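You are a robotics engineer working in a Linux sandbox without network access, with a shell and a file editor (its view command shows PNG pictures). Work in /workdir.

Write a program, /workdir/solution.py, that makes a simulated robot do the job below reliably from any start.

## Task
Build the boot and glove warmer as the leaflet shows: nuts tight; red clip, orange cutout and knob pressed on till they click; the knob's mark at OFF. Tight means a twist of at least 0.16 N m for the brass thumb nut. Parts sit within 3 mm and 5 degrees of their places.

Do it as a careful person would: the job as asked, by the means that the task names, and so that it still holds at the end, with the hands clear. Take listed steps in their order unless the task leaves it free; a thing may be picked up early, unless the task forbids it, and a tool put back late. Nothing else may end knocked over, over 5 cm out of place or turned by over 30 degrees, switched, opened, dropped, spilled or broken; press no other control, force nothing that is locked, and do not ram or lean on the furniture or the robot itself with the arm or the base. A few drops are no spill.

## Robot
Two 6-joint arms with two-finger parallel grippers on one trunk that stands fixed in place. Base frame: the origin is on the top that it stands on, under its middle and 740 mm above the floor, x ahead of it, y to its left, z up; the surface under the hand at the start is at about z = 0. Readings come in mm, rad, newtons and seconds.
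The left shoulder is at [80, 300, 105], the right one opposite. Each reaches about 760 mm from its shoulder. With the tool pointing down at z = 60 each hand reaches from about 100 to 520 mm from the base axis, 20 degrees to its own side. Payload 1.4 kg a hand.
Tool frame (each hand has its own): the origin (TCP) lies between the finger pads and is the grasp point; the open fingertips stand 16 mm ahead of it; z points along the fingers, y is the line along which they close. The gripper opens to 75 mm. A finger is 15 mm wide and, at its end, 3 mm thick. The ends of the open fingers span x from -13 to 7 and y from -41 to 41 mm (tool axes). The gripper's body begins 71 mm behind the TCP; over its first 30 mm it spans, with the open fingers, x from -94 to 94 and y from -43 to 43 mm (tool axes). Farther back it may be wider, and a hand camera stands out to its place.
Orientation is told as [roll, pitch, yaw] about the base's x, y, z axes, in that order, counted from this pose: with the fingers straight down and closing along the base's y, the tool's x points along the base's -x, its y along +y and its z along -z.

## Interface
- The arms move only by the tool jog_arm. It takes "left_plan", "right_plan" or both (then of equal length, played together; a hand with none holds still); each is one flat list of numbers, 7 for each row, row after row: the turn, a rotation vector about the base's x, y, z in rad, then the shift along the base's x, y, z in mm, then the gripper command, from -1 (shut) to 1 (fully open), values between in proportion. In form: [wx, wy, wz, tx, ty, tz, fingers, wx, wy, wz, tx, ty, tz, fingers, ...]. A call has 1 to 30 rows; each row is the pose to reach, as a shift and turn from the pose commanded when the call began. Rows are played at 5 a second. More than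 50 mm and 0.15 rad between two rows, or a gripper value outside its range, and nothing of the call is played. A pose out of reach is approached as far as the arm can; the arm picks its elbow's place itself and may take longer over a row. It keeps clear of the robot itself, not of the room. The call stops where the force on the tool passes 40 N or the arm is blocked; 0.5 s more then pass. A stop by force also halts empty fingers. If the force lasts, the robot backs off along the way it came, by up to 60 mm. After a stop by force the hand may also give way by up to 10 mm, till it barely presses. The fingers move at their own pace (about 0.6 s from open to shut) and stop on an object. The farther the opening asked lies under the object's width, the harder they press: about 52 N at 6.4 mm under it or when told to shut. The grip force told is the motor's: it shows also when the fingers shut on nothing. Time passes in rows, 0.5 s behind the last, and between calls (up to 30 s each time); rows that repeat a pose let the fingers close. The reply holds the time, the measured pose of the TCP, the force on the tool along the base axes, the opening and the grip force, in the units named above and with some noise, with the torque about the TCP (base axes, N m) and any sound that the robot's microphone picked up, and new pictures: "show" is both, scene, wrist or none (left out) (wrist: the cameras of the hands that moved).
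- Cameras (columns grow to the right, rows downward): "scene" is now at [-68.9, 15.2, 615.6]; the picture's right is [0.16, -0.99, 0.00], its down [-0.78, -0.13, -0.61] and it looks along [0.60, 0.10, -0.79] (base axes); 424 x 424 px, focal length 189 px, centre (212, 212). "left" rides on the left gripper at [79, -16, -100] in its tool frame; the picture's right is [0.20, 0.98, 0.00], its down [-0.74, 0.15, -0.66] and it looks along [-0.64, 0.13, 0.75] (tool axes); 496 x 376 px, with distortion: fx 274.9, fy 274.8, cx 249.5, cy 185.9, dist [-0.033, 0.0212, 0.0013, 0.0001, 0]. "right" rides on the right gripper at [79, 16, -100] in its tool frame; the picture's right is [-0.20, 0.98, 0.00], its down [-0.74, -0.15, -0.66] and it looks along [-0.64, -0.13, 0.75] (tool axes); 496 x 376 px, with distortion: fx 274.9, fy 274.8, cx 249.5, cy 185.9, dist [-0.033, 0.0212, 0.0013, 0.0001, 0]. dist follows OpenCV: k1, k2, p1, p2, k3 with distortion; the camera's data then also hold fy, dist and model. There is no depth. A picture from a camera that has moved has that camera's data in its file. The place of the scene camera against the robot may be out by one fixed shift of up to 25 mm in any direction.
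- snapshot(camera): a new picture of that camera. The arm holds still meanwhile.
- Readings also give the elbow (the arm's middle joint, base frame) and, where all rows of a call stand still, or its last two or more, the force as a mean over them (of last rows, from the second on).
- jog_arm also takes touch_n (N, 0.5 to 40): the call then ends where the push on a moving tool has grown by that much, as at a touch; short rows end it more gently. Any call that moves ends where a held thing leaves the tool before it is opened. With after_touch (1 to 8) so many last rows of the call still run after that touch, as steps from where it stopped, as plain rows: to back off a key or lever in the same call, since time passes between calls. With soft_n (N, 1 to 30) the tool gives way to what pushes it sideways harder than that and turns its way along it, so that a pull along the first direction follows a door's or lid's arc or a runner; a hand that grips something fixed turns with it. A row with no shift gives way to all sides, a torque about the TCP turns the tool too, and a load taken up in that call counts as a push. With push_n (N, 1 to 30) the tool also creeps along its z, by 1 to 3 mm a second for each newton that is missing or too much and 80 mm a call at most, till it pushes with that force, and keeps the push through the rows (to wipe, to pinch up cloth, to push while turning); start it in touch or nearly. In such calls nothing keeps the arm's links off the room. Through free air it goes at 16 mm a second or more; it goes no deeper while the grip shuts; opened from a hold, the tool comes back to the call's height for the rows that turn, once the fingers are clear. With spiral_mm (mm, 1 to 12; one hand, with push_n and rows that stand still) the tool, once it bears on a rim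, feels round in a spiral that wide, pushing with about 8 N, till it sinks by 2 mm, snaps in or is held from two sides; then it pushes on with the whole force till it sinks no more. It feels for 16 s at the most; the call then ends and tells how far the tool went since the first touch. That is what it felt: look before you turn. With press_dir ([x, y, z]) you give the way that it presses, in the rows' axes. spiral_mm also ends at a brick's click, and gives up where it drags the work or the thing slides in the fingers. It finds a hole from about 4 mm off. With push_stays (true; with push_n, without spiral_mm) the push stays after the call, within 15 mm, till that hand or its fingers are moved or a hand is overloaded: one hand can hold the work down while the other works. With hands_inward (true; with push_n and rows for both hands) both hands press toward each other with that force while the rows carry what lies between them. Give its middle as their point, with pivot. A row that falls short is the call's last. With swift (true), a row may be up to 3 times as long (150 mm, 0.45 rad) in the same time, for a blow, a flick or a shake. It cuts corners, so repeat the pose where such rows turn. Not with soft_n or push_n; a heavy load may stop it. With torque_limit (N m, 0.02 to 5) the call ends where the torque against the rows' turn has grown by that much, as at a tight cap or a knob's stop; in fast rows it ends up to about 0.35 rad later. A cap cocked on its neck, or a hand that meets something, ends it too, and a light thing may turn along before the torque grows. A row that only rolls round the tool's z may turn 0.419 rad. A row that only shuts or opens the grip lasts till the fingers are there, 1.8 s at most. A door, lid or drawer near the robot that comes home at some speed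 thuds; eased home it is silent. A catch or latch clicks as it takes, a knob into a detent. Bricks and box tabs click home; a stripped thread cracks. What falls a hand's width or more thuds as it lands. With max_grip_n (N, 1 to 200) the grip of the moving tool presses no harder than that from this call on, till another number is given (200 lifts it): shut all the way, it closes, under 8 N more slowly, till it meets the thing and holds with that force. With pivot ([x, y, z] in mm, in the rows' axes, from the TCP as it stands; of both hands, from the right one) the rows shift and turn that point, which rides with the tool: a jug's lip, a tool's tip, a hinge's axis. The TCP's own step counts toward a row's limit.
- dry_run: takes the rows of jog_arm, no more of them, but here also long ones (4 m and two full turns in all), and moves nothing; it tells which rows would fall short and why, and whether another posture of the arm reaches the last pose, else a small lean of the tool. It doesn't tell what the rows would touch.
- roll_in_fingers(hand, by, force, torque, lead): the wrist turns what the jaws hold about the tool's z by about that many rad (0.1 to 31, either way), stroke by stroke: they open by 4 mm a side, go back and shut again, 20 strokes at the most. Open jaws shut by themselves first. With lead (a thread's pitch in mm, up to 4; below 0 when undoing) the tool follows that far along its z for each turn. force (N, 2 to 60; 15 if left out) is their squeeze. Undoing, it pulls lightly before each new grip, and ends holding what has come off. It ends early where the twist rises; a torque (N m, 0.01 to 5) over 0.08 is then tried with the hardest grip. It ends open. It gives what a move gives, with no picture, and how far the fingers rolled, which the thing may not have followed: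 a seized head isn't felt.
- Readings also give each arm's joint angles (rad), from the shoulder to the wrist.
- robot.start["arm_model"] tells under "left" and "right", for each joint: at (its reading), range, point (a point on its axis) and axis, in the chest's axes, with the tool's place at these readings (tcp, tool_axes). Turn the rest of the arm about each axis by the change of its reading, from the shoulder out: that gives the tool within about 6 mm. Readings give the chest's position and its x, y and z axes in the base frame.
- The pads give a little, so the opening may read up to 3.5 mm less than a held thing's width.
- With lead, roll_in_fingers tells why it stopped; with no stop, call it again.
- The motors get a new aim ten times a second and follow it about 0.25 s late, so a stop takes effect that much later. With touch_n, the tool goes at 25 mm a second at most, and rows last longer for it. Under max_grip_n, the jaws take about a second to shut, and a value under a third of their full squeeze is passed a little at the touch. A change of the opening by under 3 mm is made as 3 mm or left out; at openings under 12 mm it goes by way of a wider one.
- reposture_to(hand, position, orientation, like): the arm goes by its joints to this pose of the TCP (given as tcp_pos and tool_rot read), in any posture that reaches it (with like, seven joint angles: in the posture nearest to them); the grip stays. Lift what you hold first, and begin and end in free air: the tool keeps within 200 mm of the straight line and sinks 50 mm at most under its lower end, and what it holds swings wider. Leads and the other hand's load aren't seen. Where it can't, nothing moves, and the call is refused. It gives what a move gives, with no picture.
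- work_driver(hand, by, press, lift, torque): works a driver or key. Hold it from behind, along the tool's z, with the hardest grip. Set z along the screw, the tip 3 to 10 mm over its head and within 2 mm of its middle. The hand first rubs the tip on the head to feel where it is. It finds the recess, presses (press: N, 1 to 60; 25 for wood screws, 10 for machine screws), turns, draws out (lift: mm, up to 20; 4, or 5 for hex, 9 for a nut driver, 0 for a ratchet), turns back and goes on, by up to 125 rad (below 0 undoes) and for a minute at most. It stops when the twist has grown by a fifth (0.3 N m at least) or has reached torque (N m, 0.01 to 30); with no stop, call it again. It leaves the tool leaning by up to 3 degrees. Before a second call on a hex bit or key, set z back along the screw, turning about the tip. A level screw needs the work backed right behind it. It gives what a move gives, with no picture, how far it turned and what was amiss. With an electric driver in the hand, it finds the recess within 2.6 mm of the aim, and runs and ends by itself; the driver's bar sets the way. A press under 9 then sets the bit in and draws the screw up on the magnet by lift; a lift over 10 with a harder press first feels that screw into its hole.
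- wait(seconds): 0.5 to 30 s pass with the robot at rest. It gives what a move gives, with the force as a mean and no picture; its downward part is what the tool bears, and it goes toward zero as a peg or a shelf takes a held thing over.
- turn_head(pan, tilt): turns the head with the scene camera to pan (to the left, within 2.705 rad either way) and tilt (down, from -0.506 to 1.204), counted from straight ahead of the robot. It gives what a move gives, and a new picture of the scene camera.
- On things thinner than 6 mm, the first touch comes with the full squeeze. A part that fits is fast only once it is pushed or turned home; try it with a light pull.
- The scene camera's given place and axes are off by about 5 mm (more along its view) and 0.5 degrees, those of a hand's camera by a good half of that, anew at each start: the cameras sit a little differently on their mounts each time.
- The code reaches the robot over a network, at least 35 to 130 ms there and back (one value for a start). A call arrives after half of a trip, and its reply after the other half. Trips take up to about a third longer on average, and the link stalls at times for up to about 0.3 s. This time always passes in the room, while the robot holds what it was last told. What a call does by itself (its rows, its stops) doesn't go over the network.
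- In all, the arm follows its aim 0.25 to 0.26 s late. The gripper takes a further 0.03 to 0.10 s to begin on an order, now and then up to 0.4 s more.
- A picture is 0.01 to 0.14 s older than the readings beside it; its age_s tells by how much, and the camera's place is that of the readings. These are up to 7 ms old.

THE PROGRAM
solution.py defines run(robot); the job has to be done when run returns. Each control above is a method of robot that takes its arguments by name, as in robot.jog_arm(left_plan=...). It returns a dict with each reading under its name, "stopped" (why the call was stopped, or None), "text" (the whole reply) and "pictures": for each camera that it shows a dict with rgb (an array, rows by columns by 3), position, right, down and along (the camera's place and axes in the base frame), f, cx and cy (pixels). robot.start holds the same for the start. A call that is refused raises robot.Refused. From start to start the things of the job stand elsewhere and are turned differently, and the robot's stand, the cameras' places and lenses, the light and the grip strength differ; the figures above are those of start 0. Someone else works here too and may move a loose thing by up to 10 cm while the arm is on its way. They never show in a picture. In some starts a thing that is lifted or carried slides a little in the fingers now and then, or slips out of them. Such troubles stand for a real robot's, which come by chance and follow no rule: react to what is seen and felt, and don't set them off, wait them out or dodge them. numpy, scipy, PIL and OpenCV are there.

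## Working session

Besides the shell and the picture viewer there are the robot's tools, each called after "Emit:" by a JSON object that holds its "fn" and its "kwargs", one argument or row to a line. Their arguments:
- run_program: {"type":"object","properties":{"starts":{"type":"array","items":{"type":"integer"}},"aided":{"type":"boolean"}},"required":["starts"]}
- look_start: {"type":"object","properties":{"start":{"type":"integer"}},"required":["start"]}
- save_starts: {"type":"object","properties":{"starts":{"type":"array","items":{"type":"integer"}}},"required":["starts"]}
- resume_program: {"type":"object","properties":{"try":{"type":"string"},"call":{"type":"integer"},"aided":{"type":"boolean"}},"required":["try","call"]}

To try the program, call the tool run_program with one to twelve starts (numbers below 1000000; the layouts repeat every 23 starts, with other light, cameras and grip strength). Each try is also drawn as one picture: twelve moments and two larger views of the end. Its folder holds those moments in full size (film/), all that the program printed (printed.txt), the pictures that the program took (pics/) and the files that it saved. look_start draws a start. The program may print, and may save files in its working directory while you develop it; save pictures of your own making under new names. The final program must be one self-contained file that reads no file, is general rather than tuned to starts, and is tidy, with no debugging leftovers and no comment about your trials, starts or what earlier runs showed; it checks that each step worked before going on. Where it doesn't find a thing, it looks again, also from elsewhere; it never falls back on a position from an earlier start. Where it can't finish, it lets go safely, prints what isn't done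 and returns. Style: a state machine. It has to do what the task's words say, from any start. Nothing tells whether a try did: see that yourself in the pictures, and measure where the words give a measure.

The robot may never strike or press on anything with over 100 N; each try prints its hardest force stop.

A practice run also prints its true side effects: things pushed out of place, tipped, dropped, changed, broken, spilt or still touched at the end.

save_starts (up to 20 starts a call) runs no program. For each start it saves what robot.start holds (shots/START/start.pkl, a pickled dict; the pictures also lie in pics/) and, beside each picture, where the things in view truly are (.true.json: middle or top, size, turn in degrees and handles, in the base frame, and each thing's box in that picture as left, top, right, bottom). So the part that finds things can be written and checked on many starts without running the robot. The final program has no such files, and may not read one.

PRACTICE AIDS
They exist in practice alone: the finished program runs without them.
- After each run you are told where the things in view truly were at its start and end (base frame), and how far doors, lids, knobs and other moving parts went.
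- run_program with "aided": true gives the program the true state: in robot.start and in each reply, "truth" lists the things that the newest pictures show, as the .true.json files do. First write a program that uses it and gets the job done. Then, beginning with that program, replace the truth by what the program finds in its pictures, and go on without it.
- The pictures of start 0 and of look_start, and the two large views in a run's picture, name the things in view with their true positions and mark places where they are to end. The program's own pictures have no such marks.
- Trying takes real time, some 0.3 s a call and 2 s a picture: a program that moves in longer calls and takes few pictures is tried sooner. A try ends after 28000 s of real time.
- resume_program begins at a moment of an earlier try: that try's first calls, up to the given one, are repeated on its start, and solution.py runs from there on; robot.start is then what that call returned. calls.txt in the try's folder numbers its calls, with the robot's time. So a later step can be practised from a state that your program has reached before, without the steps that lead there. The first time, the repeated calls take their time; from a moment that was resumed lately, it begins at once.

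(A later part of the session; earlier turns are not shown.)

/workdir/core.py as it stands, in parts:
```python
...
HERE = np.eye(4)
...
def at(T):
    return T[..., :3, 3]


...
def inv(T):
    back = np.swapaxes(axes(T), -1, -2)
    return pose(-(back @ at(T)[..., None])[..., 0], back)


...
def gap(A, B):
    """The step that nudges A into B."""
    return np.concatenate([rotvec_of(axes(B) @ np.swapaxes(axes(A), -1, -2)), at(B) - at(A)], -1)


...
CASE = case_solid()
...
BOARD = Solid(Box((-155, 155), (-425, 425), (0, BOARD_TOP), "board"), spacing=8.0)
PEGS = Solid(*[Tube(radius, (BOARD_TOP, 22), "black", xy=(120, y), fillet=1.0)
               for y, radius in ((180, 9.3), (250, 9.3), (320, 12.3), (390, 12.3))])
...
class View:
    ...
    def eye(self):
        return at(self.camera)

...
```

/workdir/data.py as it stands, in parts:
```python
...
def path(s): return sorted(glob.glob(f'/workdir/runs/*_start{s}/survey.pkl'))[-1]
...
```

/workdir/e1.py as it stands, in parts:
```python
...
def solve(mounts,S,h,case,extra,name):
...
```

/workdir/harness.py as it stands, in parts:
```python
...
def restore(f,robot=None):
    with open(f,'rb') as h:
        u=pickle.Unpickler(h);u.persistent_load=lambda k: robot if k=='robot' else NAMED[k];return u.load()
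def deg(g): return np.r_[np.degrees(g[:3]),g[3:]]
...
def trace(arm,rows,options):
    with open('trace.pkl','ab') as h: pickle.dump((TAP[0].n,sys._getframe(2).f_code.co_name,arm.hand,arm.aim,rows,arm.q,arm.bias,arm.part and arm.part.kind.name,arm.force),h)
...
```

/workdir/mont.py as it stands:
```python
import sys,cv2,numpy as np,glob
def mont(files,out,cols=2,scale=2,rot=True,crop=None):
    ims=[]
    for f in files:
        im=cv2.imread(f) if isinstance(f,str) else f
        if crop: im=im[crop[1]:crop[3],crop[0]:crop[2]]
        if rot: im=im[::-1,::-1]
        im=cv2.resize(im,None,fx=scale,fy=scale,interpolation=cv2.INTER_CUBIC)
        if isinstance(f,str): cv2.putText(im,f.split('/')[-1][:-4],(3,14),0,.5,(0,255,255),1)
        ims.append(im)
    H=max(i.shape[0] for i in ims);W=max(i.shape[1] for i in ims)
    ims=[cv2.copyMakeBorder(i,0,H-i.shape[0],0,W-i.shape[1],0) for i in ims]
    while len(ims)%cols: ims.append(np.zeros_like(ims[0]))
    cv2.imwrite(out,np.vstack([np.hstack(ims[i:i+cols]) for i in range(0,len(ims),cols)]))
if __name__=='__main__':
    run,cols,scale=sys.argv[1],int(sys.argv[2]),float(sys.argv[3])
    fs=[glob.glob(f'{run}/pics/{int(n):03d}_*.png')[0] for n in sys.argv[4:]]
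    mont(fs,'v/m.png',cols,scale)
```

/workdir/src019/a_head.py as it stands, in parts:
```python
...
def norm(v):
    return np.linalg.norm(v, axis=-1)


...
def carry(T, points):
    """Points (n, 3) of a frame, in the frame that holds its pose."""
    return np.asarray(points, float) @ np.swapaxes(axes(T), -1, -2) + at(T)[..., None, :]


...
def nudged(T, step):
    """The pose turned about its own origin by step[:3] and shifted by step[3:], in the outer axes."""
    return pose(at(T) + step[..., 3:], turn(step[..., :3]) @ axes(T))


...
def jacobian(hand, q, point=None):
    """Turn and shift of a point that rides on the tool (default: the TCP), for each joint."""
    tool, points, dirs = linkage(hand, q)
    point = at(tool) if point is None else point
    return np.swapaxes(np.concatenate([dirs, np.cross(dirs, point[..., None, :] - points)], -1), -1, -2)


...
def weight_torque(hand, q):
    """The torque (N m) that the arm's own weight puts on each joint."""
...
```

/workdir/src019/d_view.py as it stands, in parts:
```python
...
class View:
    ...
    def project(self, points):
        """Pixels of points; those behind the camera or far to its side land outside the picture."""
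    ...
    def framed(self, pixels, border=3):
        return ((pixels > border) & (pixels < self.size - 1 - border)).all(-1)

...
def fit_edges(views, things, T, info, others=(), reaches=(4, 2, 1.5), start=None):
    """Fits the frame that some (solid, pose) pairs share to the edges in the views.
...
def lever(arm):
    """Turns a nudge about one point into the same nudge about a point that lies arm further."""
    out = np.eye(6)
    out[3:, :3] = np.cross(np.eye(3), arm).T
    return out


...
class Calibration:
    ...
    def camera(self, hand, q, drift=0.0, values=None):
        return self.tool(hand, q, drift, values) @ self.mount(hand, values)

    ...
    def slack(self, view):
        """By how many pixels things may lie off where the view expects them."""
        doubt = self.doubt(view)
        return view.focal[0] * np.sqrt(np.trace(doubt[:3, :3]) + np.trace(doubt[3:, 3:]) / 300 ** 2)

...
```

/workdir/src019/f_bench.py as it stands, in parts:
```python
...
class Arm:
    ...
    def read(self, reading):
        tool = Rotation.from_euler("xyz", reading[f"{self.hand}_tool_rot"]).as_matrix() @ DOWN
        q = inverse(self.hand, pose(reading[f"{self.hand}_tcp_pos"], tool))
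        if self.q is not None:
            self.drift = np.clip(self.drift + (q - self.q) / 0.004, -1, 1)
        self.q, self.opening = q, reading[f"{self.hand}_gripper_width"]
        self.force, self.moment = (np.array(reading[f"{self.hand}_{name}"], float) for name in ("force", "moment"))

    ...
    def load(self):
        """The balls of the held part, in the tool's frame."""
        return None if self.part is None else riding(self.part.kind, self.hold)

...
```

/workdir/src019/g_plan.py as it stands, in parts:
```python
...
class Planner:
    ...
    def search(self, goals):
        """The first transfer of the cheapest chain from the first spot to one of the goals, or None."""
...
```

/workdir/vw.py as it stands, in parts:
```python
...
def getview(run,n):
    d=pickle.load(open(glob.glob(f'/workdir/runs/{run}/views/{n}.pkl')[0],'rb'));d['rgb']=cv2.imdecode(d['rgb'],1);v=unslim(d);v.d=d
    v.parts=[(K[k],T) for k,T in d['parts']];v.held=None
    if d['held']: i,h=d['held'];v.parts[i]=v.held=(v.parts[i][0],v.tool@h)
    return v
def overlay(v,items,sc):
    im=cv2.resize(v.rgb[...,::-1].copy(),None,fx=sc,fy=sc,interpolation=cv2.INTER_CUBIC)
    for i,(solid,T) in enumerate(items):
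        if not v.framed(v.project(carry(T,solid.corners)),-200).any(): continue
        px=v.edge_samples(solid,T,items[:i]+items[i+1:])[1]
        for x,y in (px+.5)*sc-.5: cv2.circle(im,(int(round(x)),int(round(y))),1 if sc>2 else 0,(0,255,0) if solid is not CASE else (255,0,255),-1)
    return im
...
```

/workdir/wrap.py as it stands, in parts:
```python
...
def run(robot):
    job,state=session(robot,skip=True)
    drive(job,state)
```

View /workdir/v/m1.png

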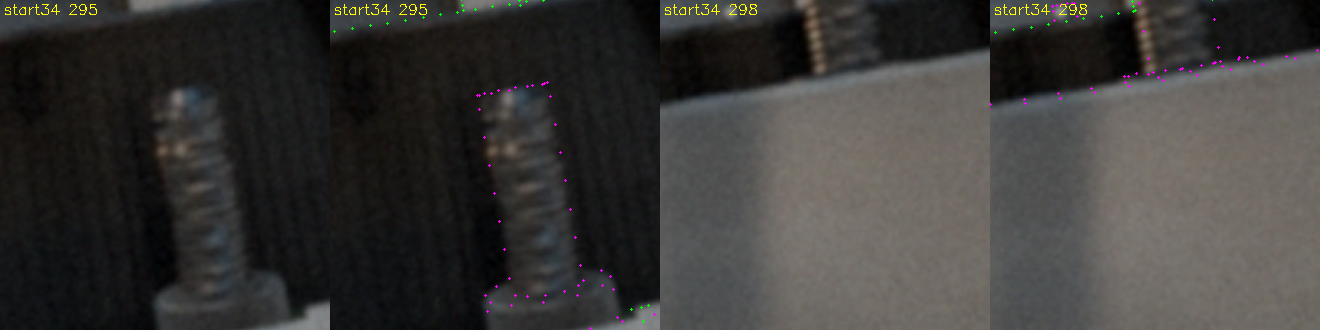

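View /workdir/v/m.png

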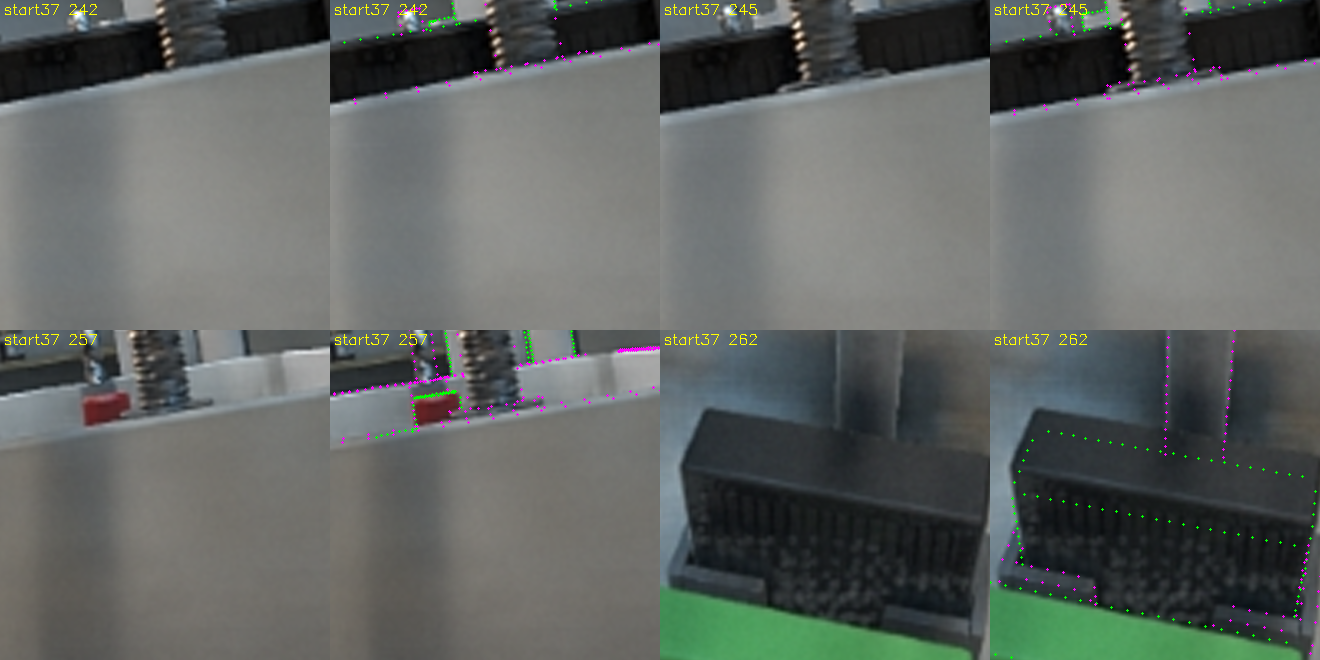

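```bash
cd /workdir && awk '/Fitted the charcoal/{f=1} f' runs/019_start25/log.txt | cut -c1-170 | head -75
```

```text
Fitted the charcoal filter.
  453 == choose call 243
  453 deck left c3.2 w14 t8>8 [-110.  369.    6.]>[ 0.  0. 66.] hold[ 1. -0. 27.]
  462   [view 247]
  462   near ['0.82/358/0.74', '0.82/358/0.74', '0.82/358/0.74', '0.11/350/0.59'] 0 0.93 [ 0.3  0.2  0.1  0.6 -0.3  0.4]
  465   trim [ 0.2 -0.2  0.1  0.6 -0.1 -0.3]
  465   trim [ 0.2 -0.2  0.1  0.6 -0.1 -0.3]
  466   closed 15.7 14 [-0.2  0.2 -0.1 -0.2  0.   0. ]
  467   [view 251]
  467   hold 0.69 306 [ 0.2  0.3 -0.2 -0.3 -0.1 -0.7]
  467 == deliver call 251
  475   [view 254]
  475   case 0.79 60 [ 0.  -0.1  0.  -0.2 -0.1 -0.2] sight 0.88 116
  475   hold 0.63 307 [ 0.1  0.1 -0.  -0.2 -0.1 -0.5]
  480   [view 257]
  480   case 0.72 72 [ 0.  -0.  -0.1  0.1 -0.7 -0.4] sight 0.86 154
  480   hold 0.65 306 [-0.1  0.  -0.1 -0.2 -0.1 -0.8]
  484   hover [ 0.3  0.8 -0.1  0.1  1.2 21.3] [0. 0. 0.]
  487   seek [ 0.4  0.7 -0.1 -0.5  0.8 10.2] [ 1.2  0.2 -2.6]
  489   lower [-0.1  0.1  0.2 -0.2 -0.2  1.2] [ 4.1 -3.   3.9]
  491 STOP ["left joints allow a turn about the tool's z of: [1.222, -2.967]", 'stops so far: 1, the hardest at 40 N', 'stopped in row 6 (left hand): the force on the too
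Setback: the left arm was stopped: stopped in row 6 (left hand): the force on the tool passed its limit at 40 N (the readings are from after the stop); the commanded pose
  494 == choose call 263
  494 deck left c3.9 w14 t7>7 [-1.  1. 88.]>[ 0.  0. 66.] hold[ 1. -0. 26.]
  494 == deliver call 263
  494   [view 265]
  494   case 0.46 58 [-0.2 -0.1 -0.4  0.6 -0.3 -0.3] sight 0.63 112
  494   hold 0.59 302 [ 0.8 -0.5  0.5 -0.5 -0.3 -2.1]
  499   [view 268]
  499   case 0.35 63 [-0.4 -0.1 -0.4  2.1 -1.5 -0.4] sight 0.57 136
  499   hold 0.63 301 [ 0.5 -0.7  0.3 -0.7 -0.2 -2. ]
  503   hover [ 0.3  0.5 -0.  -2.6 -0.5 23.4] [0. 0. 0.]
  506   seek [ 0.8  0.3 -0.  -1.3  1.4 20.5] [-1.7 -0.1  0.5]
  506   [view 271]
  506   case 0.47 74 [ 0.2 -0.3 -0.   1.6  0.5 -1.7] sight 0.47 139
  506   hold 0.62 302 [ 0.3 -0.1  0.2 -0.1 -0.2 -0.3]
  506   touching [ 0.4  0.3 -0.2 -0.5  0.4 21.7]
  510   hover [ 0.3  0.4 -0.1  0.4 -0.1 24. ] [0. 0. 0.]
  513   seek [ 0.4 -0.1  0.1  0.   1.5 20.6] [-3.2 -0.1  1.8]
  513   [view 274]
  513   case 0.37 80 [-0.5 -0.2 -0.5  2.5 -1.8 -0.7] sight 0.43 134
  513   hold 0.63 303 [ 0.2  0.8 -0.   0.4 -0.2  0.5]
  513   touching [ 1.8 -0.4  0.8 -1.   3.1 19.8]
  517   hover [ 0.3  0.2  0.1 -0.4  0.7 23.5] [0. 0. 0.]
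  520   seek [ 0.5  0.2  0.2 -1.   2.1 21.9] [-2.6  1.5 -1.7]
  523   hover [ 0.2  0.4 -0.1 -1.4  2.1 23.6] [0.3 0.4 0. ]
  526   seek [ 0.2  0.4 -0.  -2.3  1.6 22.6] [-1.2  0.   2. ]
  530   [view 280]
  530   case 0.53 62 [ 0.1 -0.3 -0.1  1.9  0.5 -1.5] sight 0.48 125
  530   hold 0.59 301 [-0.6  0.8 -0.2  0.4 -0.1 -0.2]
  533   hover [-0.1  0.  -0.1 -0.8 -1.1 25. ] [-0.6 -0.1  0. ]
  536   seek [ 0.3 -0.3  0.2  0.1  0.6 22.1] [-1.5  0.8 -0.1]
  540   hover [ 0.2  0.1  0.1  0.4  0.6 24.4] [ 0.7 -0.4  0. ]
  543   seek [ 0.  -0.2 -0.1 -0.1  1.1 22.3] [ 0.7 -0.1  2.8]
  546   hover [ 0.   0.2  0.   0.9  0.2 23.9] [-0.2  0.9  0. ]
  549   seek [ 0.1 -0.1  0.2  1.   0.3 22. ] [-0.6  0.7  0.1]
  552   hover [ 0.   0.   0.   0.6 -0.8 24.7] [-0.5 -0.9  0. ]
  555   seek [ 0.3 -0.1  0.2  0.3  1.8 21.4] [-0.5 -0.3  0.7]
  558   [view 290]
  558   case 0.43 82 [ 0.1  0.2 -0.1 -2.   1.   0.7] sight 0.47 126
  558   hold 0.62 303 [-0.1  1.6 -0.   0.7 -0.1  0.5]
  563   hover [ 0.3  0.1  0.   1.1  1.  24. ] [1.  0.4 0. ]
  566   seek [-0.2  0.4 -0.4 -1.4 -2.8 22.2] [ 2.  -1.4 -0.6]
  569   hover [-0.1  0.   0.1 -1.6  0.9 28.4] [-1.1  0.5  0. ]
  572   seek [-0.1  0.1 -0.3 -1.3 -0.5 21.3] [-4.8  3.2 -2.7]
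  576   hover [-0.1  0.1  0.1  1.5 -1.8 25.1] [ 0.5 -1.2  0. ]
  579   seek [-0.2  0.2 -0.5 -2.4  0.7 21.3] [ 0.9 -3.4  3.6]
  582   hover [ 0.2  0.1 -0.3 -0.2  1.8 27.2] [0.4 1.3 0. ]
  585   seek [-0.2  0.3 -0.3 -2.2 -0.7 21.8] [ 1.5 -0.5 -0.8]
  588   [view 300]
  588   case 0.44 58 [-0.4 -0.3 -0.8  1.7  0.1 -1.4] sight 0.5 117
  588   hold 0.63 303 [-0.   2.  -0.1  0.7 -0.1  0.3]
  592   hover [ 0.  -0.1 -0.  -2.5 -1.2 26.5] [-1.2 -0.7  0. ]
  595   seek [ 0.4  0.1 -0.3 -3.2  2.2 23.1] [-3.7  3.3 -1.7]
  598   hover [ 0.1  0.2 -0.1  0.4  0.5 26. ] [ 1.5 -0.3  0. ]
```

View /workdir/runs/019_start25/film.png

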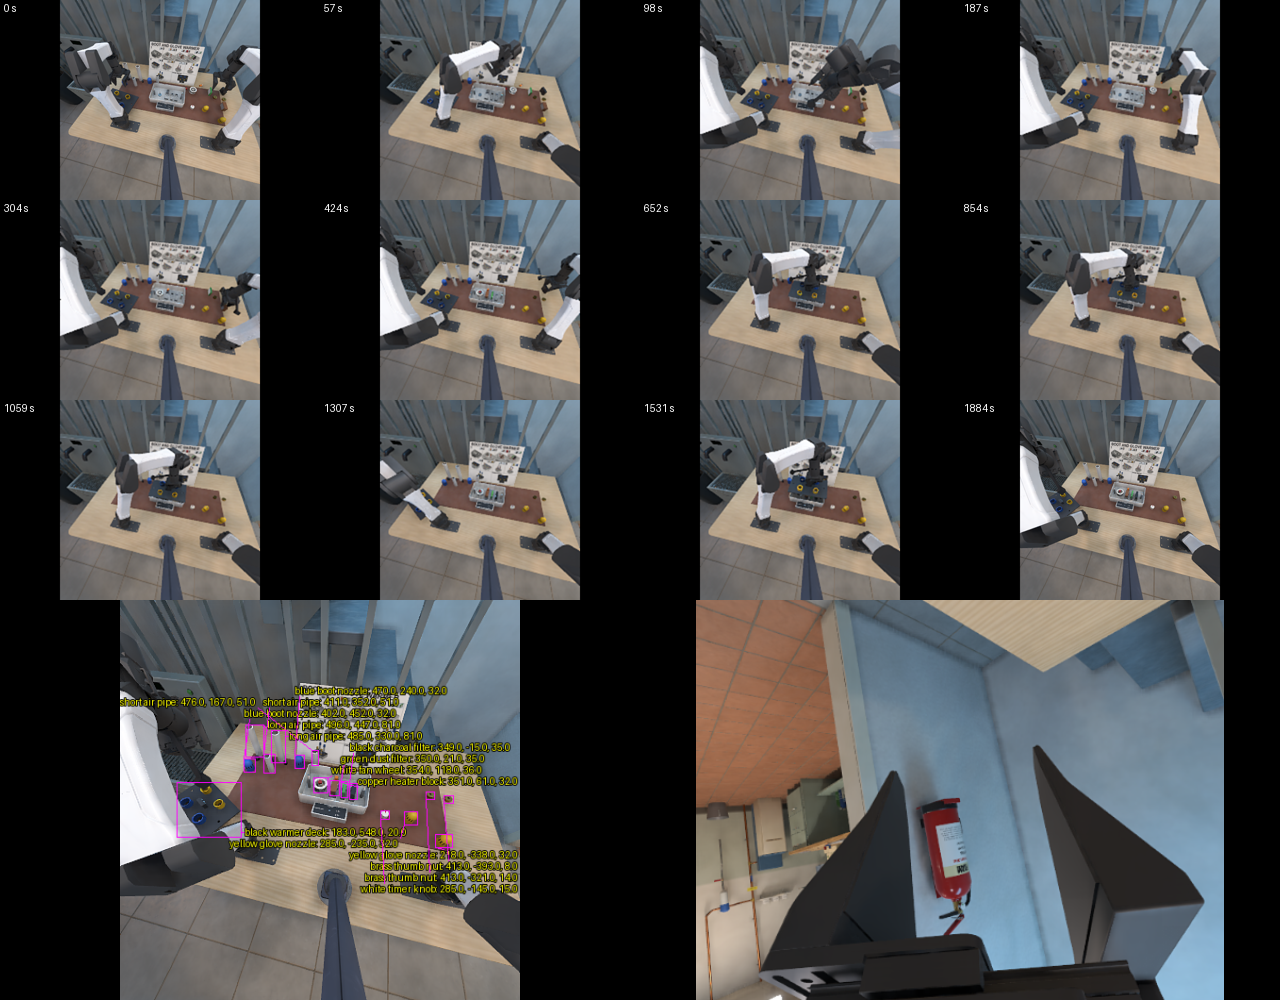

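```bash
cd /workdir && grep -n "short pipe\|found\|near" runs/019_start38/log.txt | awk -F: '$1>380' | cut -c1-220 | head -60
```

```text
385:  914   near ['0.81/94/0.99', '0.80/95/0.99', '0.81/95/0.99', '0.81/94/0.98', '0.39/94/0.83', '0.39/122/0.97'] 0 0.93 [-0.1  0.1 -0.   1.7 -0.8  0.2]
445: 1145 short pipe left c3.1 w26 t8>8 [111. 109.   6.]>[-42.  51.  72.] hold[ 8. -0. 77.]
447: 1151   near ['0.83/100/0.98', '0.83/100/0.98', '0.82/100/0.94', '0.80/100/0.98', '0.11/113/0.76'] 0 0.92 [ 0.1  0.5  0.   0.   0.7 -0.3]
480:Fitted the short pipe.
482: 1195 short pipe left c3.8 w26 t15>15 [173. 317.  -0.]>[-43. -53.  72.] hold[13. -0. 55.]
484: 1201   near ['0.12/113/-0.20', '0.39/97/0.10', '0.38/97/0.08', '0.62/98/0.45', '0.18/114/0.48'] 0 0.11 [-1.1 -1.4 -0.   1.2 -1.3 -0. ]
485:Setback: the short pipe isn't where it was
490: 1212 found 3 views [('short pipe', array([173., 316.,  45.]))]
492: 1212 short pipe left c3.8 w26 t15>15 [173. 316.   0.]>[-43. -53.  72.] hold[13. -0. 55.]
494: 1220   near ['0.12/113/-0.25', '0.37/91/0.25', '0.36/94/0.08', '0.38/90/0.39', '0.19/113/0.50'] 0 0.11 [ 0.7  0.4 -0.  -0.1  0.8 -0.1]
495:Setback: the short pipe isn't where it was
500: 1231 found 3 views [('short pipe', array([173., 316.,  45.]))]
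502: 1231 short pipe left c4.3 w26 t22>23 [173. 316.   0.]>[-43. -53.  72.] hold[20. -0. 53.]
504: 1236   near ['0.30/113/-0.31', '0.64/113/-0.00', '0.65/113/-0.17', '0.22/113/0.15', '0.33/113/0.34'] 0 0.29 [-0.5  0.7 -0.  -1.3 -0.3  0.2]
505:Setback: the short pipe isn't where it was
510: 1250 found 3 views [('short pipe', array([173., 316.,  45.]))]
512: 1250 short pipe left c4.2 w26 t15>15 [173. 316.  -0.]>[-43. -53.  72.] hold[18. -0. 75.]
514: 1256   near ['0.12/113/-0.30', '0.21/106/-0.69', '0.23/108/-0.72', '0.57/96/0.50', '0.18/107/0.62'] 0 0.1 [ 0.2  0.4  0.  -1.1  0.1  0. ]
515:Setback: the short pipe isn't where it was
520: 1266 found 3 views [('short pipe', array([176., 316.,  45.]))]
522: 1266 short pipe left c3.9 w26 t15>15 [176. 316.  -0.]>[-43. -53.  72.] hold[13. -0. 55.]
524: 1271   near ['0.14/113/0.11', '0.24/99/0.24', '0.41/92/0.27', '0.61/92/0.36', '0.32/113/0.51'] 0 0.15 [ 0.4  0.3  0.  -0.3  1.   0.1]
525:Setback: the short pipe isn't where it was
530: 1287 found 3 views [('short pipe', array([173., 317.,  45.]))]
532: 1287 short pipe left c4.6 w26 t15>15 [173. 317.   0.]>[-43. -53.  72.] hold[18. -0. 75.]
534: 1293   near ['0.14/113/-0.30', '0.26/112/-0.99', '0.20/106/-0.81', '0.39/95/0.40', '0.32/114/0.45'] 0 0.12 [-0.6 -0.8 -0.   0.3 -0.9 -0. ]
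535:Setback: the short pipe isn't where it was
540: 1308 found 3 views [('short pipe', array([175., 317.,  45.]))]
542: 1308 short pipe left c4.2 w26 t15>15 [175. 317.  -0.]>[-43. -53.  72.] hold[13. -0. 63.]
544: 1314   near ['0.12/113/0.15', '0.54/97/0.43', '0.22/113/0.32', '0.64/97/0.40', '0.22/114/0.45'] 0 0.14 [-0.5 -0.8 -0.   1.7  0.8  0.1]
545:Setback: the short pipe isn't where it was
550: 1329 found 3 views [('short pipe', array([174., 316.,  45.]))]
552: 1329 short pipe left c3.9 w26 t15>15 [174. 316.  -0.]>[-43. -53.  72.] hold[13. -0. 55.]
554: 1336   near ['0.13/113/-0.41', '0.33/95/-0.08', '0.20/90/-0.93', '0.38/90/0.17', '0.22/114/0.18'] 0 0.11 [ 0.4 -1.1  0.   1.5  0.3 -0.2]
555:Setback: the short pipe isn't where it was
560: 1347 found 3 views [('short pipe', array([173., 316.,  45.]))]
562: 1347 short pipe left c4.1 w26 t15>15 [173. 316.   0.]>[-43. -53.  72.] hold[13. -0. 63.]
564: 1354   near ['0.12/113/-0.27', '0.34/88/-0.99', '0.33/88/-0.98', '0.38/91/0.45', '0.35/114/0.54'] 0 0.12 [-0.2 -0.1 -0.   0.6 -0.6  0. ]
565:Setback: the short pipe isn't where it was
570: 1368 found 3 views [('short pipe', array([173., 317.,  45.]))]
572: 1368 short pipe left c4.7 w26 t15>15 [173. 317.  -0.]>[-43. -53.  72.] hold[10. -0. 45.]
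574: 1374   near ['0.12/113/-0.58', '0.40/98/-0.27', '0.30/97/-0.14', '0.68/98/-0.15', '0.19/113/-0.19'] 0 0.11 [-0.2 -1.2 -0.   1.   0.3  0.1]
575:Setback: the short pipe isn't where it was
580: 1385 found 3 views [('short pipe', array([174., 316.,  45.]))]
582: 1385 short pipe left c4.3 w26 t15>15 [174. 316.   0.]>[-43. -53.  72.] hold[18. -0. 75.]
584: 1392   near ['0.14/113/-0.32', '0.15/106/-0.64', '0.17/107/-0.77', '0.57/96/0.26', '0.18/114/0.70'] 0 0.11 [ 0.2  0.4 -0.  -0.2  1.3  0.1]
585:Setback: the short pipe isn't where it was
590: 1406 found 3 views [('short pipe', array([173., 317.,  45.]))]
592: 1406 short pipe left c4.4 w26 t15>15 [173. 317.  -0.]>[-43. -53.  72.] hold[10. -0. 53.]
594: 1412   near ['0.13/113/-0.23', '0.66/95/0.53', '0.28/100/0.34', '0.30/88/0.30', '0.14/113/0.40'] 1 0.64 [-0.5 -0.1  0.  11.3 -2.5 -0.1]
602: 1419 short pipe left c3.8 w26 t15>14 [187. 317.  36.]>[-100.  300.    6.] hold[ 6. -0. 51.]
608: 1430   near ['0.88/113/0.95', '0.88/113/0.89', '0.88/114/0.95', '0.86/113/0.98', '0.36/113/0.89'] 0 0.98 [-0.4  0.1 -0.   0.3  0.4 -0. ]
610: 1430 short pipe left c3.5 w26 t15>15 [-100.  301.    6.]>[-43. -53.  72.] hold[18. -0. 83.]
612: 1432   near ['0.91/113/1.00', '0.91/113/1.00', '0.85/113/0.93', '0.91/113/1.00', '0.34/113/0.80'] 0 1.01 [ 0.3 -0.1 -0.   0.1 -0.6 -0.2]
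645:Fitted the short pipe.
649: 1481   near ['0.82/169/0.96', '0.84/168/0.95', '0.83/168/0.97', '0.79/169/0.96', '0.17/162/0.87'] 0 0.94 [ 0.   0.1  0.   1.7  0.  -0.4]
688: 1534   near ['0.67/146/0.97', '0.67/148/0.97', '0.69/148/0.94', '0.29/128/0.80', '0.31/80/0.94'] 0 0.85 [0.  0.3 0.  0.3 1.3 0.7]
724: 1582   near ['0.81/66/0.89', '0.81/66/0.90', '0.80/66/0.89', '0.81/64/0.86', '0.41/66/0.87'] 0 0.87 [-0.3 -0.2  0.   0.  -1.6 -0. ]
757: 1628   near ['0.76/70/0.85', '0.75/57/0.83', '0.75/55/0.88', '0.67/67/0.86', '0.60/66/0.87'] 0 0.84 [-0.7 -0.5 -0.   0.2 -2.2 -0.6]
790: 1671   near ['0.85/72/0.92', '0.85/72/0.92', '0.85/72/0.88', '0.83/72/0.92', '0.40/73/0.82'] 0 0.92 [ 0.3 -0.4  0.  -0.1  1.2  0.1]
```

```bash
cd /workdir && sed -n '483p;493p;503p;593p' runs/019_start38/log.txt; sed -n '486,489p' runs/019_start38/log.txt; python3 - <<'E'
import re,subprocess
L=open('/workdir/runs/019_start38/log.txt').read().splitlines()
ns=[re.search(r'view (\d+)',L[i-1]).group(1) for i in (483,503,593)]+[re.search(r'view (\d+)',L[i-1]).group(1) for i in (487,488,489)]
subprocess.run(['python3','vw.py','019_start38',*ns,'h=188','size=420','cols=3','raw=0','ahead=45'])
E
```

```text
 1201   [view 591]
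 1220   [view 601]
 1236   [view 611]
 1412   [view 705]
 1201 == choose call 591
 1205   [view 594]
 1208   [view 596]
 1212   [view 598]
```

View /workdir/v/m.png

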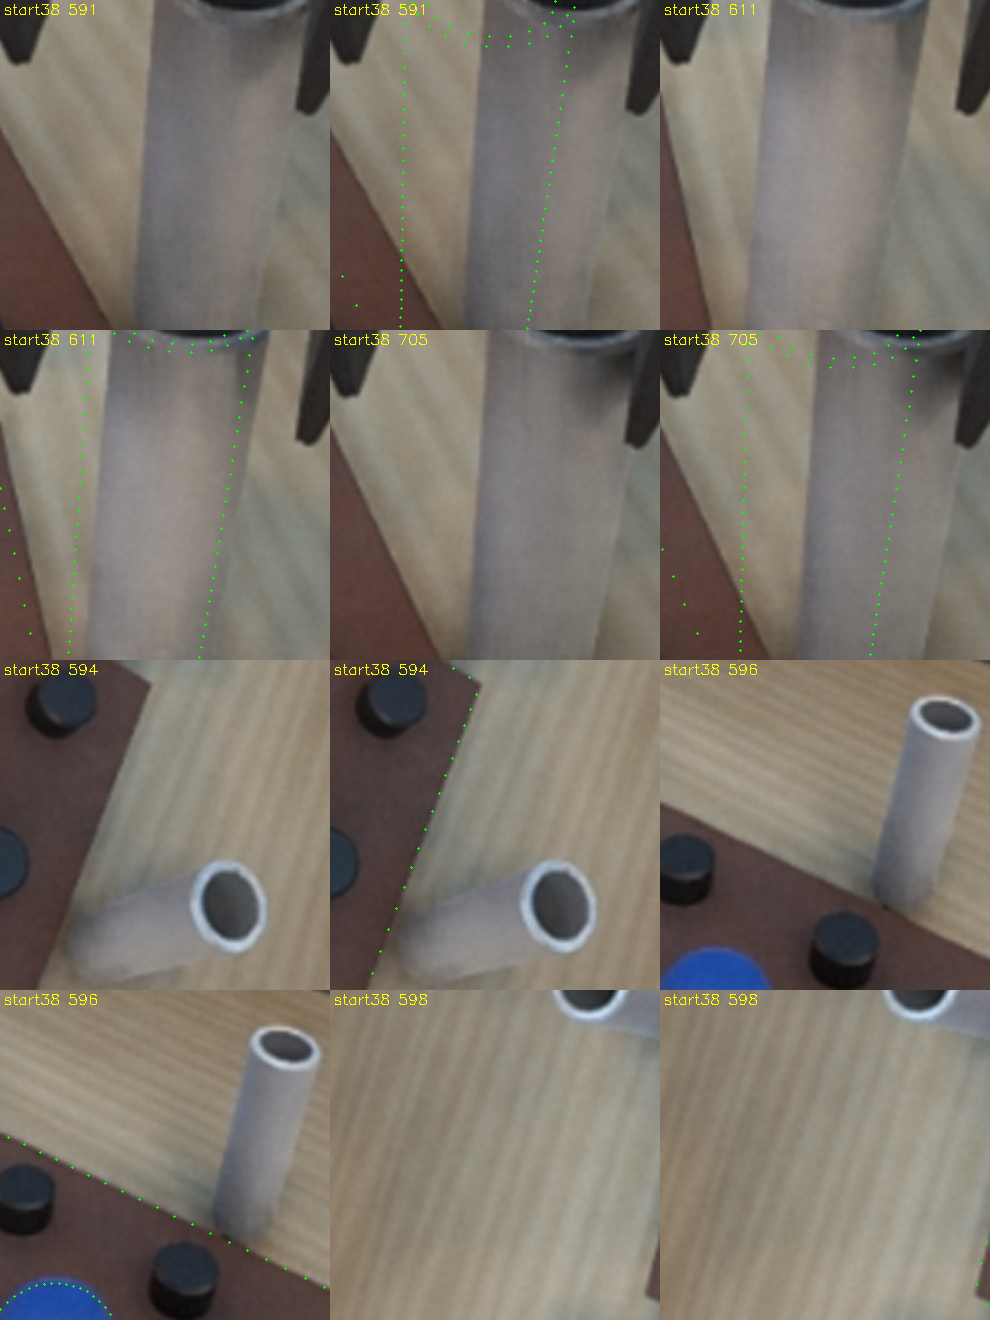

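```bash
cd /workdir && cat > /tmp/q.py <<'E'
import sys;sys.path.insert(0,'/workdir')
from vw import *
from harness import restore,deg
import re
run='019_start38'
cks=sorted(int(re.search(r'ck(\d+)',f).group(1)) for f in glob.glob(f'runs/{run}/ck*.pkl'))
out=[]
for n in (591,594,596,598,601,611,705):
    v=getview(run,n);job=restore(f'runs/{run}/ck{max(c for c in cks if c<n)}.pkl')[0];cal=job.rig.cal
    print(n,v.hand,v.q.round(2),v.d['support'],v.d['count'],deg(gap(cal.camera(v.hand,v.q,v.drift),v.camera)),'slack',cal.slack(v),at(v.tool))
    if n in(591,611): out.append(overlay(v,[(k.solid,T) for k,T in v.parts]+[(CASE,HERE),(BOARD,HERE),(PEGS,HERE)],1.3)[::-1,::-1].copy())
mont(out,'v/m.png',2,1,False)
E
python3 /tmp/q.py
```

```text
591 left [0.5 0.8 0.8 1.2 0.1 0.4] 0.4196349250762871 34 [0. 0. 0. 0. 0. 0.] slack 1.1052672205551117 [166.2 304.1  99.6]
594 left [ 0.8  0.3  1.2  1.1 -0.5  0.9] 0.9662257167850882 46 [-0.   0.   0.   0.   0.  -0.1] slack 1.1596743927918307 [ 84.9 287.7 220.9]
596 left [ 0.7  0.2  1.2  1.3 -0.2 -0.4] 0.967629575845755 61 [-0.   0.   0.   0.   0.1 -0.1] slack 1.0910567667660236 [ -3.7 299.  212.1]
598 left [ 0.3  0.3  1.3  0.9  0.5 -1.8] 0.9905128620644333 56 [-0.   0.   0.   0.   0.2  0. ] slack 1.1948173776825224 [123.3 324.6 238.7]
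601 left [0.5 0.8 0.8 1.2 0.1 0.3] 0.4332434142719372 35 [0. 0. 0. 0. 0. 0.] slack 1.0893159976608513 [162.4 304.4 100. ]
611 left [0.4 0.6 1.1 1.  0.2 0.6] 0.9300713910407618 39 [0. 0. 0. 0. 0. 0.] slack 1.071018097709504 [165.5 296.3  98.4]
705 left [0.5 0.8 0.8 1.2 0.1 0.4] 0.4245232208187091 34 [0. 0. 0. 0. 0. 0.] slack 1.0278642043074964 [165.6 305.2  97.6]
```

View /workdir/v/m.png

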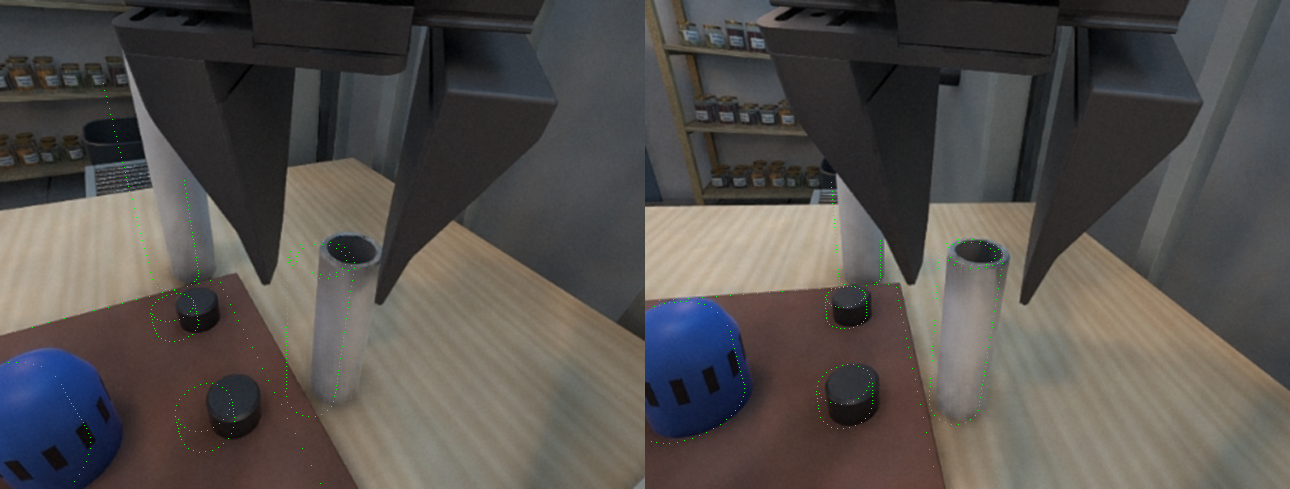

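```bash
cd /workdir && cat > /tmp/q.py <<'E'
import sys;sys.path.insert(0,'/workdir')
from vw import *
from harness import restore,deg
import re
rows=[]
for f in sorted(glob.glob('runs/01[89]_*/log.txt')):
    L=open(f).read().splitlines();run=f.split('/')[1]
    for i,l in enumerate(L):
        if ' near [' in l:
            n=int(re.search(r'view (\d+)',L[i-1]).group(1));g=np.array(l.split('[')[-1].strip(']').split(),float)
            d=pickle.load(open(f'runs/{run}/views/{n}.pkl','rb'))
            rows.append((d['q'][2],run,n,d['hand'],d['q'].round(2),g[3:],d['support'],d['count']))
rows.sort(key=lambda r:r[0])
for r in rows[:45]: print(r[1][4:],r[2],r[3],' '.join(f'{x:.2f}' for x in r[4]),r[5],f'{r[6]:.2f} {r[7]}')
E
python3 /tmp/q.py; python3 - <<'E'
import pickle,sys,numpy as np
sys.path.insert(0,'/workdir')
np.set_printoptions(precision=3,suppress=True,linewidth=200)
h=open('/workdir/runs/019_start38/trace.pkl','rb')
while True:
    try: r=pickle.load(h)
    except EOFError: break
    if r[0] in (589,590,591,600,609,610,704): print(r[0],r[1],r[4][-1],r[5],r[8])
E
```

```text
start10 131 left -0.66 1.06 0.39 1.51 0.01 -0.03 [ 0.9 -0.7  0.1] 0.94 40
start38 695 left 0.48 0.88 0.53 1.36 0.06 0.31 [-0.2  1.3  0.1] 0.54 32
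start38 643 left 0.48 0.87 0.55 1.35 0.06 0.35 [ 0.3 -0.9 -0. ] 0.56 33
start43 133 left -0.62 0.97 0.55 1.41 -0.02 0.04 [ 2.1 -1.   0.6] 0.13 38
start21 74 right -0.51 1.05 0.56 1.37 -0.12 1.70 [ 0.9 -0.3 -0.4] 0.91 24
start11 142 left -0.65 0.96 0.56 1.42 -0.02 0.04 [ 1.5 -0.1  0.6] 0.22 54
start12 137 left -0.66 0.96 0.58 1.43 -0.01 -0.03 [-0.4 -0.6  0.1] 0.90 51
start0 158 right -0.28 0.95 0.59 1.45 0.02 0.11 [ 1.1  0.5 -0.3] 0.99 16
start11 140 left -0.65 0.95 0.60 1.41 -0.02 0.04 [ 4.8 -1.1  1.2] 0.41 62
start38 622 left 0.48 0.84 0.61 1.33 0.04 0.28 [-1.1  0.1  0. ] 0.53 34
start8 417 left -0.91 0.94 0.62 1.29 -0.03 -0.09 [ 0.1 -0.4 -0. ] 0.99 40
start38 127 left -0.66 0.92 0.62 1.33 -0.05 -0.06 [ 4.5 -1.8 -0.3] 0.05 28
start21 549 right -0.78 0.97 0.62 1.47 -0.12 -0.92 [-0.4 -1.  -0. ] 0.98 34
start45 130 left -0.61 0.95 0.63 1.35 -0.01 -0.01 [-0.8 -1.1  0.6] 0.98 35
start28 250 left -1.08 0.95 0.63 1.33 0.07 0.38 [ 0.3 -0.8  0.1] 0.99 37
start43 131 left -0.62 0.92 0.64 1.37 -0.01 0.04 [ 5.5 -1.5  0.8] 0.13 48
start41 252 left -0.94 0.94 0.66 1.47 0.01 -0.02 [-6.2 -2.1  0. ] 0.60 124
start34 133 left -0.66 0.92 0.67 1.37 -0.03 -0.05 [ 1.5 -0.3  0.2] 0.85 57
start21 226 right -0.59 0.89 0.67 1.44 -0.23 -0.99 [ 0.1 -1.8 -0.4] 0.98 29
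start41 254 left -0.96 0.93 0.67 1.47 0.01 -0.01 [1.  0.6 0.1] 0.59 145
start34 178 left -0.65 0.89 0.68 1.43 0.07 0.95 [ 2.2 -0.4 -0.1] 0.90 185
start24 630 left 0.70 0.73 0.68 1.33 0.02 -0.04 [-0.1  0.9 -0.1] 0.99 12
start24 155 left -0.67 0.89 0.68 1.27 -0.27 -0.78 [-0.2 -1.2 -0.3] 0.98 33
start38 654 left 0.47 0.83 0.68 1.28 0.08 0.47 [1.7 0.8 0.1] 0.44 36
start10 180 left -0.53 0.92 0.68 1.37 -0.00 -0.14 [1.1 0.7 0. ] 0.89 82
start38 674 left 0.47 0.83 0.69 1.27 0.11 0.51 [ 0.6 -0.6  0. ] 0.48 36
start45 155 left -0.83 0.92 0.69 1.22 0.36 0.74 [ 0.2 -1.9 -0.2] 0.94 36
start8 776 left -1.12 0.90 0.70 1.12 0.00 0.03 [ 0.2 -0.1 -0. ] 0.99 41
start10 618 left 0.71 0.86 0.70 1.17 -0.02 -0.03 [ 0.1  0.4 -0.1] 0.99 18
start10 589 left -0.40 0.83 0.71 1.44 0.00 -0.11 [ 0.6 -0.5 -0.3] 0.99 49
start25 72 right 0.12 0.93 0.71 1.45 -0.01 -0.98 [ 0.8  0.1 -0.3] 0.94 39
start38 632 left 0.48 0.83 0.71 1.24 0.06 0.36 [-0.3  1.   0.1] 0.42 33
start27 227 right -0.63 0.86 0.71 1.36 0.14 0.57 [ 0.6 -0.1 -0.3] 0.98 34
start12 664 left 0.52 0.69 0.73 1.30 -0.00 0.03 [ 0.6  1.4 -0. ] 1.00 19
start24 600 left 0.45 0.79 0.73 1.49 0.50 1.28 [-0.4  1.   0.1] 0.97 57
start24 305 left -0.79 0.91 0.73 1.43 -0.13 1.92 [ 0.4  0.1 -0.1] 0.80 49
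start28 96 left -0.65 0.88 0.74 1.28 -0.05 -0.19 [ 0.  -0.7 -0. ] 0.98 26
start40 1317 left 0.14 0.93 0.74 1.48 0.65 -1.67 [ 1.6 -2.9  0. ] 0.94 25
start7 73 right 0.18 0.91 0.75 1.46 -0.06 0.22 [ 1.9  0.9 -0.4] 0.94 28
start28 122 left -0.83 0.88 0.75 1.17 0.36 0.75 [-0.4 -1.4 -0.3] 0.98 35
start38 601 left 0.47 0.81 0.75 1.23 0.07 0.35 [-0.1  0.8 -0.1] 0.43 35
start13 777 left -1.30 0.86 0.75 1.24 0.02 0.03 [-0.   0.1 -0.2] 0.92 41
start38 591 left 0.48 0.80 0.75 1.21 0.06 0.37 [ 1.2 -1.3 -0. ] 0.42 34
start38 664 left 0.47 0.80 0.76 1.22 0.12 0.58 [ 1.5  0.3 -0.2] 0.50 36
start40 1402 left -1.25 0.86 0.76 1.29 0.01 0.05 [ 0. -1.  0.] 0.95 50
589 travel [0.478 0.821 0.74  1.222 0.065 0.378] [0.475 0.807 0.75  1.215 0.054 0.37 ] [-9.9 -5.7 -3.9]
590 grip [0.478 0.821 0.74  1.222 0.065 0.378] [0.476 0.804 0.753 1.213 0.058 0.373] [1.3 0.5 0.2]
600 travel [0.478 0.815 0.752 1.214 0.06  0.358] [0.474 0.806 0.749 1.227 0.07  0.35 ] [-4.7 -2.9 -2.3]
609 grip [0.249 0.129 1.07  1.375 0.068 1.738] [0.252 0.14  1.076 1.369 0.062 1.733] [-0.7 -0.1 -2.4]
610 travel [0.437 0.657 1.043 1.01  0.203 0.617] [0.434 0.64  1.052 1.01  0.194 0.627] [-6.6 -3.3 -1.8]
704 travel [0.475 0.81  0.772 1.206 0.079 0.435] [0.475 0.788 0.794 1.185 0.084 0.439] [-2.7 -0.4 -0.5]
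```

```bash
cd /workdir && cat > /tmp/q.py <<'E'
import sys;sys.path.insert(0,'/workdir')
from vw import *
from harness import restore,deg
import re
out=[]
for run,n in (('019_start38',591),('019_start38',695),('019_start38',611),('019_start38',127),('019_start43',131),('019_start43',133),('018_start11',140),('019_start41',252)):
    cks=sorted(int(re.search(r'ck(\d+)',f).group(1)) for f in glob.glob(f'runs/{run}/ck*.pkl'))
    v=getview(run,n);job=restore(f'runs/{run}/ck{max(c for c in cks if c<n)}.pkl')[0];cal=job.rig.cal
    things=[(k.solid,T) for k,T in v.parts if v.framed(v.project(carry(T,k.solid.corners)),-20).any()]+[(CASE,HERE),(BOARD,HERE),(PEGS,HERE)]
    exp=v.camera;best=None;rng=np.random.default_rng(0)
    J=jacobian(v.hand,v.q);tl=lever(-v.eye)
    for k in range(25):
        st=nudged(exp,rng.normal(0,[.02,.02,.02,7,7,3]))
        f=fit_edges([v],things,HERE,tl.T@np.eye(6)@tl*0+np.linalg.inv(lever(-v.eye)@np.diag([.05,.05,.05,15,15,15])**2@lever(-v.eye).T),(),(9,6,4,2.5,1.5),exp@inv(st))
        if best is None or f.support>best.support: best=f
    cam=inv(best.T)@exp;g=gap(exp,cam)
    Jc=np.array([gap(cal.camera(v.hand,v.q,v.drift),cal.camera(v.hand,v.q+1e-4*e,v.drift))/1e-4 for e in np.eye(6)]).T
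    W=np.diag([300,300,300,1,1,1.])
    print(run,n,f'{best.support:.2f} {best.count}',deg(g),'dq',(np.linalg.solve(Jc,g)*1000).round(),'single',[(j,round(float(x:=(W@Jc[:,j])@(W@g)/((W@Jc[:,j])**2).sum())*1000),round(norm(W@(g-x*Jc[:,j])),1)) for j in range(6)],'tq',weight_torque(v.hand,v.q).round(2),v.drift.round(1))
    v.camera=cam;out.append(overlay(v,things,.8)[::-1,::-1].copy())
mont(out,'v/m.png',4,1,False)
E
python3 /tmp/q.py
```

```text
019_start38 591 0.67 344 [ -0.1   0.3   0.1 -12.3   1.8  -1.5] dq [ 15. -74. 141. -62.  -3. -14.] single [(0, 10, np.float64(11.8)), (1, 1, np.float64(12.7)), (2, 14, np.float64(11.6)), (3, 18, np.float64(11.1)), (4, 6, np.float64(12.6)), (5, -13, np.float64(12.0))] tq [ 0.  11.8  5.6  0.5  0.  -0. ] [ 1.   0.3 -0.1 -1.   1.   1. ]
019_start38 695 0.71 368 [ -0.3   0.8   0.2 -16.7   3.5  -1.5] dq [  22. -153.  299. -133.   -3.  -20.] single [(0, 16, np.float64(15.9)), (1, 2, np.float64(17.6)), (2, 20, np.float64(16.2)), (3, 28, np.float64(14.7)), (4, 10, np.float64(17.4)), (5, -17, np.float64(16.8))] tq [ 0.  12.   5.3  0.5 -0.  -0. ] [ 1.  1. -1. -1. -1.  1.]
019_start38 611 0.70 353 [ 0.2 -0.2  0.1 -3.8 -1.6 -0.6] dq [  0. -27.  46. -24.   1.   1.] single [(0, -1, np.float64(4.5)), (1, -2, np.float64(4.4)), (2, 2, np.float64(4.5)), (3, 2, np.float64(4.5)), (4, 1, np.float64(4.5)), (5, -2, np.float64(4.5))] tq [ 0.  11.   5.8  0.6 -0.1 -0. ] [ 1.  1. -1. -1.  1. -1.]
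019_start38 127 0.59 556 [ 1.1  4.  -1.7  5.3  2.2  8.1] dq [   9.  142. -271.  196.  -33.  -35.] single [(0, -3, np.float64(25.2)), (1, 14, np.float64(24.4)), (2, 37, np.float64(21.8)), (3, 50, np.float64(18.1)), (4, -27, np.float64(23.9)), (5, -27, np.float64(23.7))] tq [ 0.  12.2  5.4  0.3  0.  -0. ] [-0.   1.  -1.   1.  -0.3 -1. ]
019_start43 131 0.74 535 [-0.1 -0.1 -0.1 -5.3  1.8 -1.3] dq [ -4. -56. 108. -55.  -0.   1.] single [(0, -4, np.float64(5.5)), (1, -1, np.float64(5.9)), (2, 4, np.float64(5.7)), (3, 4, np.float64(5.7)), (4, -2, np.float64(5.8)), (5, -1, np.float64(5.8))] tq [ 0.  12.2  5.3  0.2  0.  -0. ] [-1.   1.  -1.   1.  -0.5 -1. ]
019_start43 133 0.57 537 [ 0.2  0.2 -1.3 -0.4  2.6 -0.5] dq [ -1. -10.  23.  -8.  -3. -22.] single [(0, -6, np.float64(7.0)), (1, 2, np.float64(7.5)), (2, 6, np.float64(7.3)), (3, 5, np.float64(7.3)), (4, -2, np.float64(7.5)), (5, -22, np.float64(2.4))] tq [ 0.  12.4  5.2  0.2  0.  -0. ] [-0.4  1.  -1.   1.  -0.7 -1. ]
018_start11 140 0.70 628 [ 0.3  0.4 -0.1 -3.6  0.4 -0.6] dq [ -4. -22.  48. -17.   1.   3.] single [(0, -4, np.float64(4.0)), (1, 3, np.float64(4.2)), (2, 9, np.float64(3.1)), (3, 9, np.float64(3.0)), (4, -1, np.float64(4.5)), (5, 0, np.float64(4.5))] tq [ 0.  12.2  5.2  0.2  0.  -0. ] [-1.   0.5  0.3 -0.3 -1.  -1. ]
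019_start41 252 0.63 440 [ 0.1 -0.1  0.4  6.   0.3 -0.9] dq [ 12.  29. -49.  22.   2.  -4.] single [(0, 11, np.float64(3.6)), (1, 3, np.float64(6.4)), (2, -1, np.float64(6.5)), (3, -4, np.float64(6.4)), (4, 7, np.float64(6.1)), (5, 1, np.float64(6.5))] tq [ 0.  12.   5.1 -0.  -0.   0. ] [-1.  1. -1.  1. -1.  1.]
```

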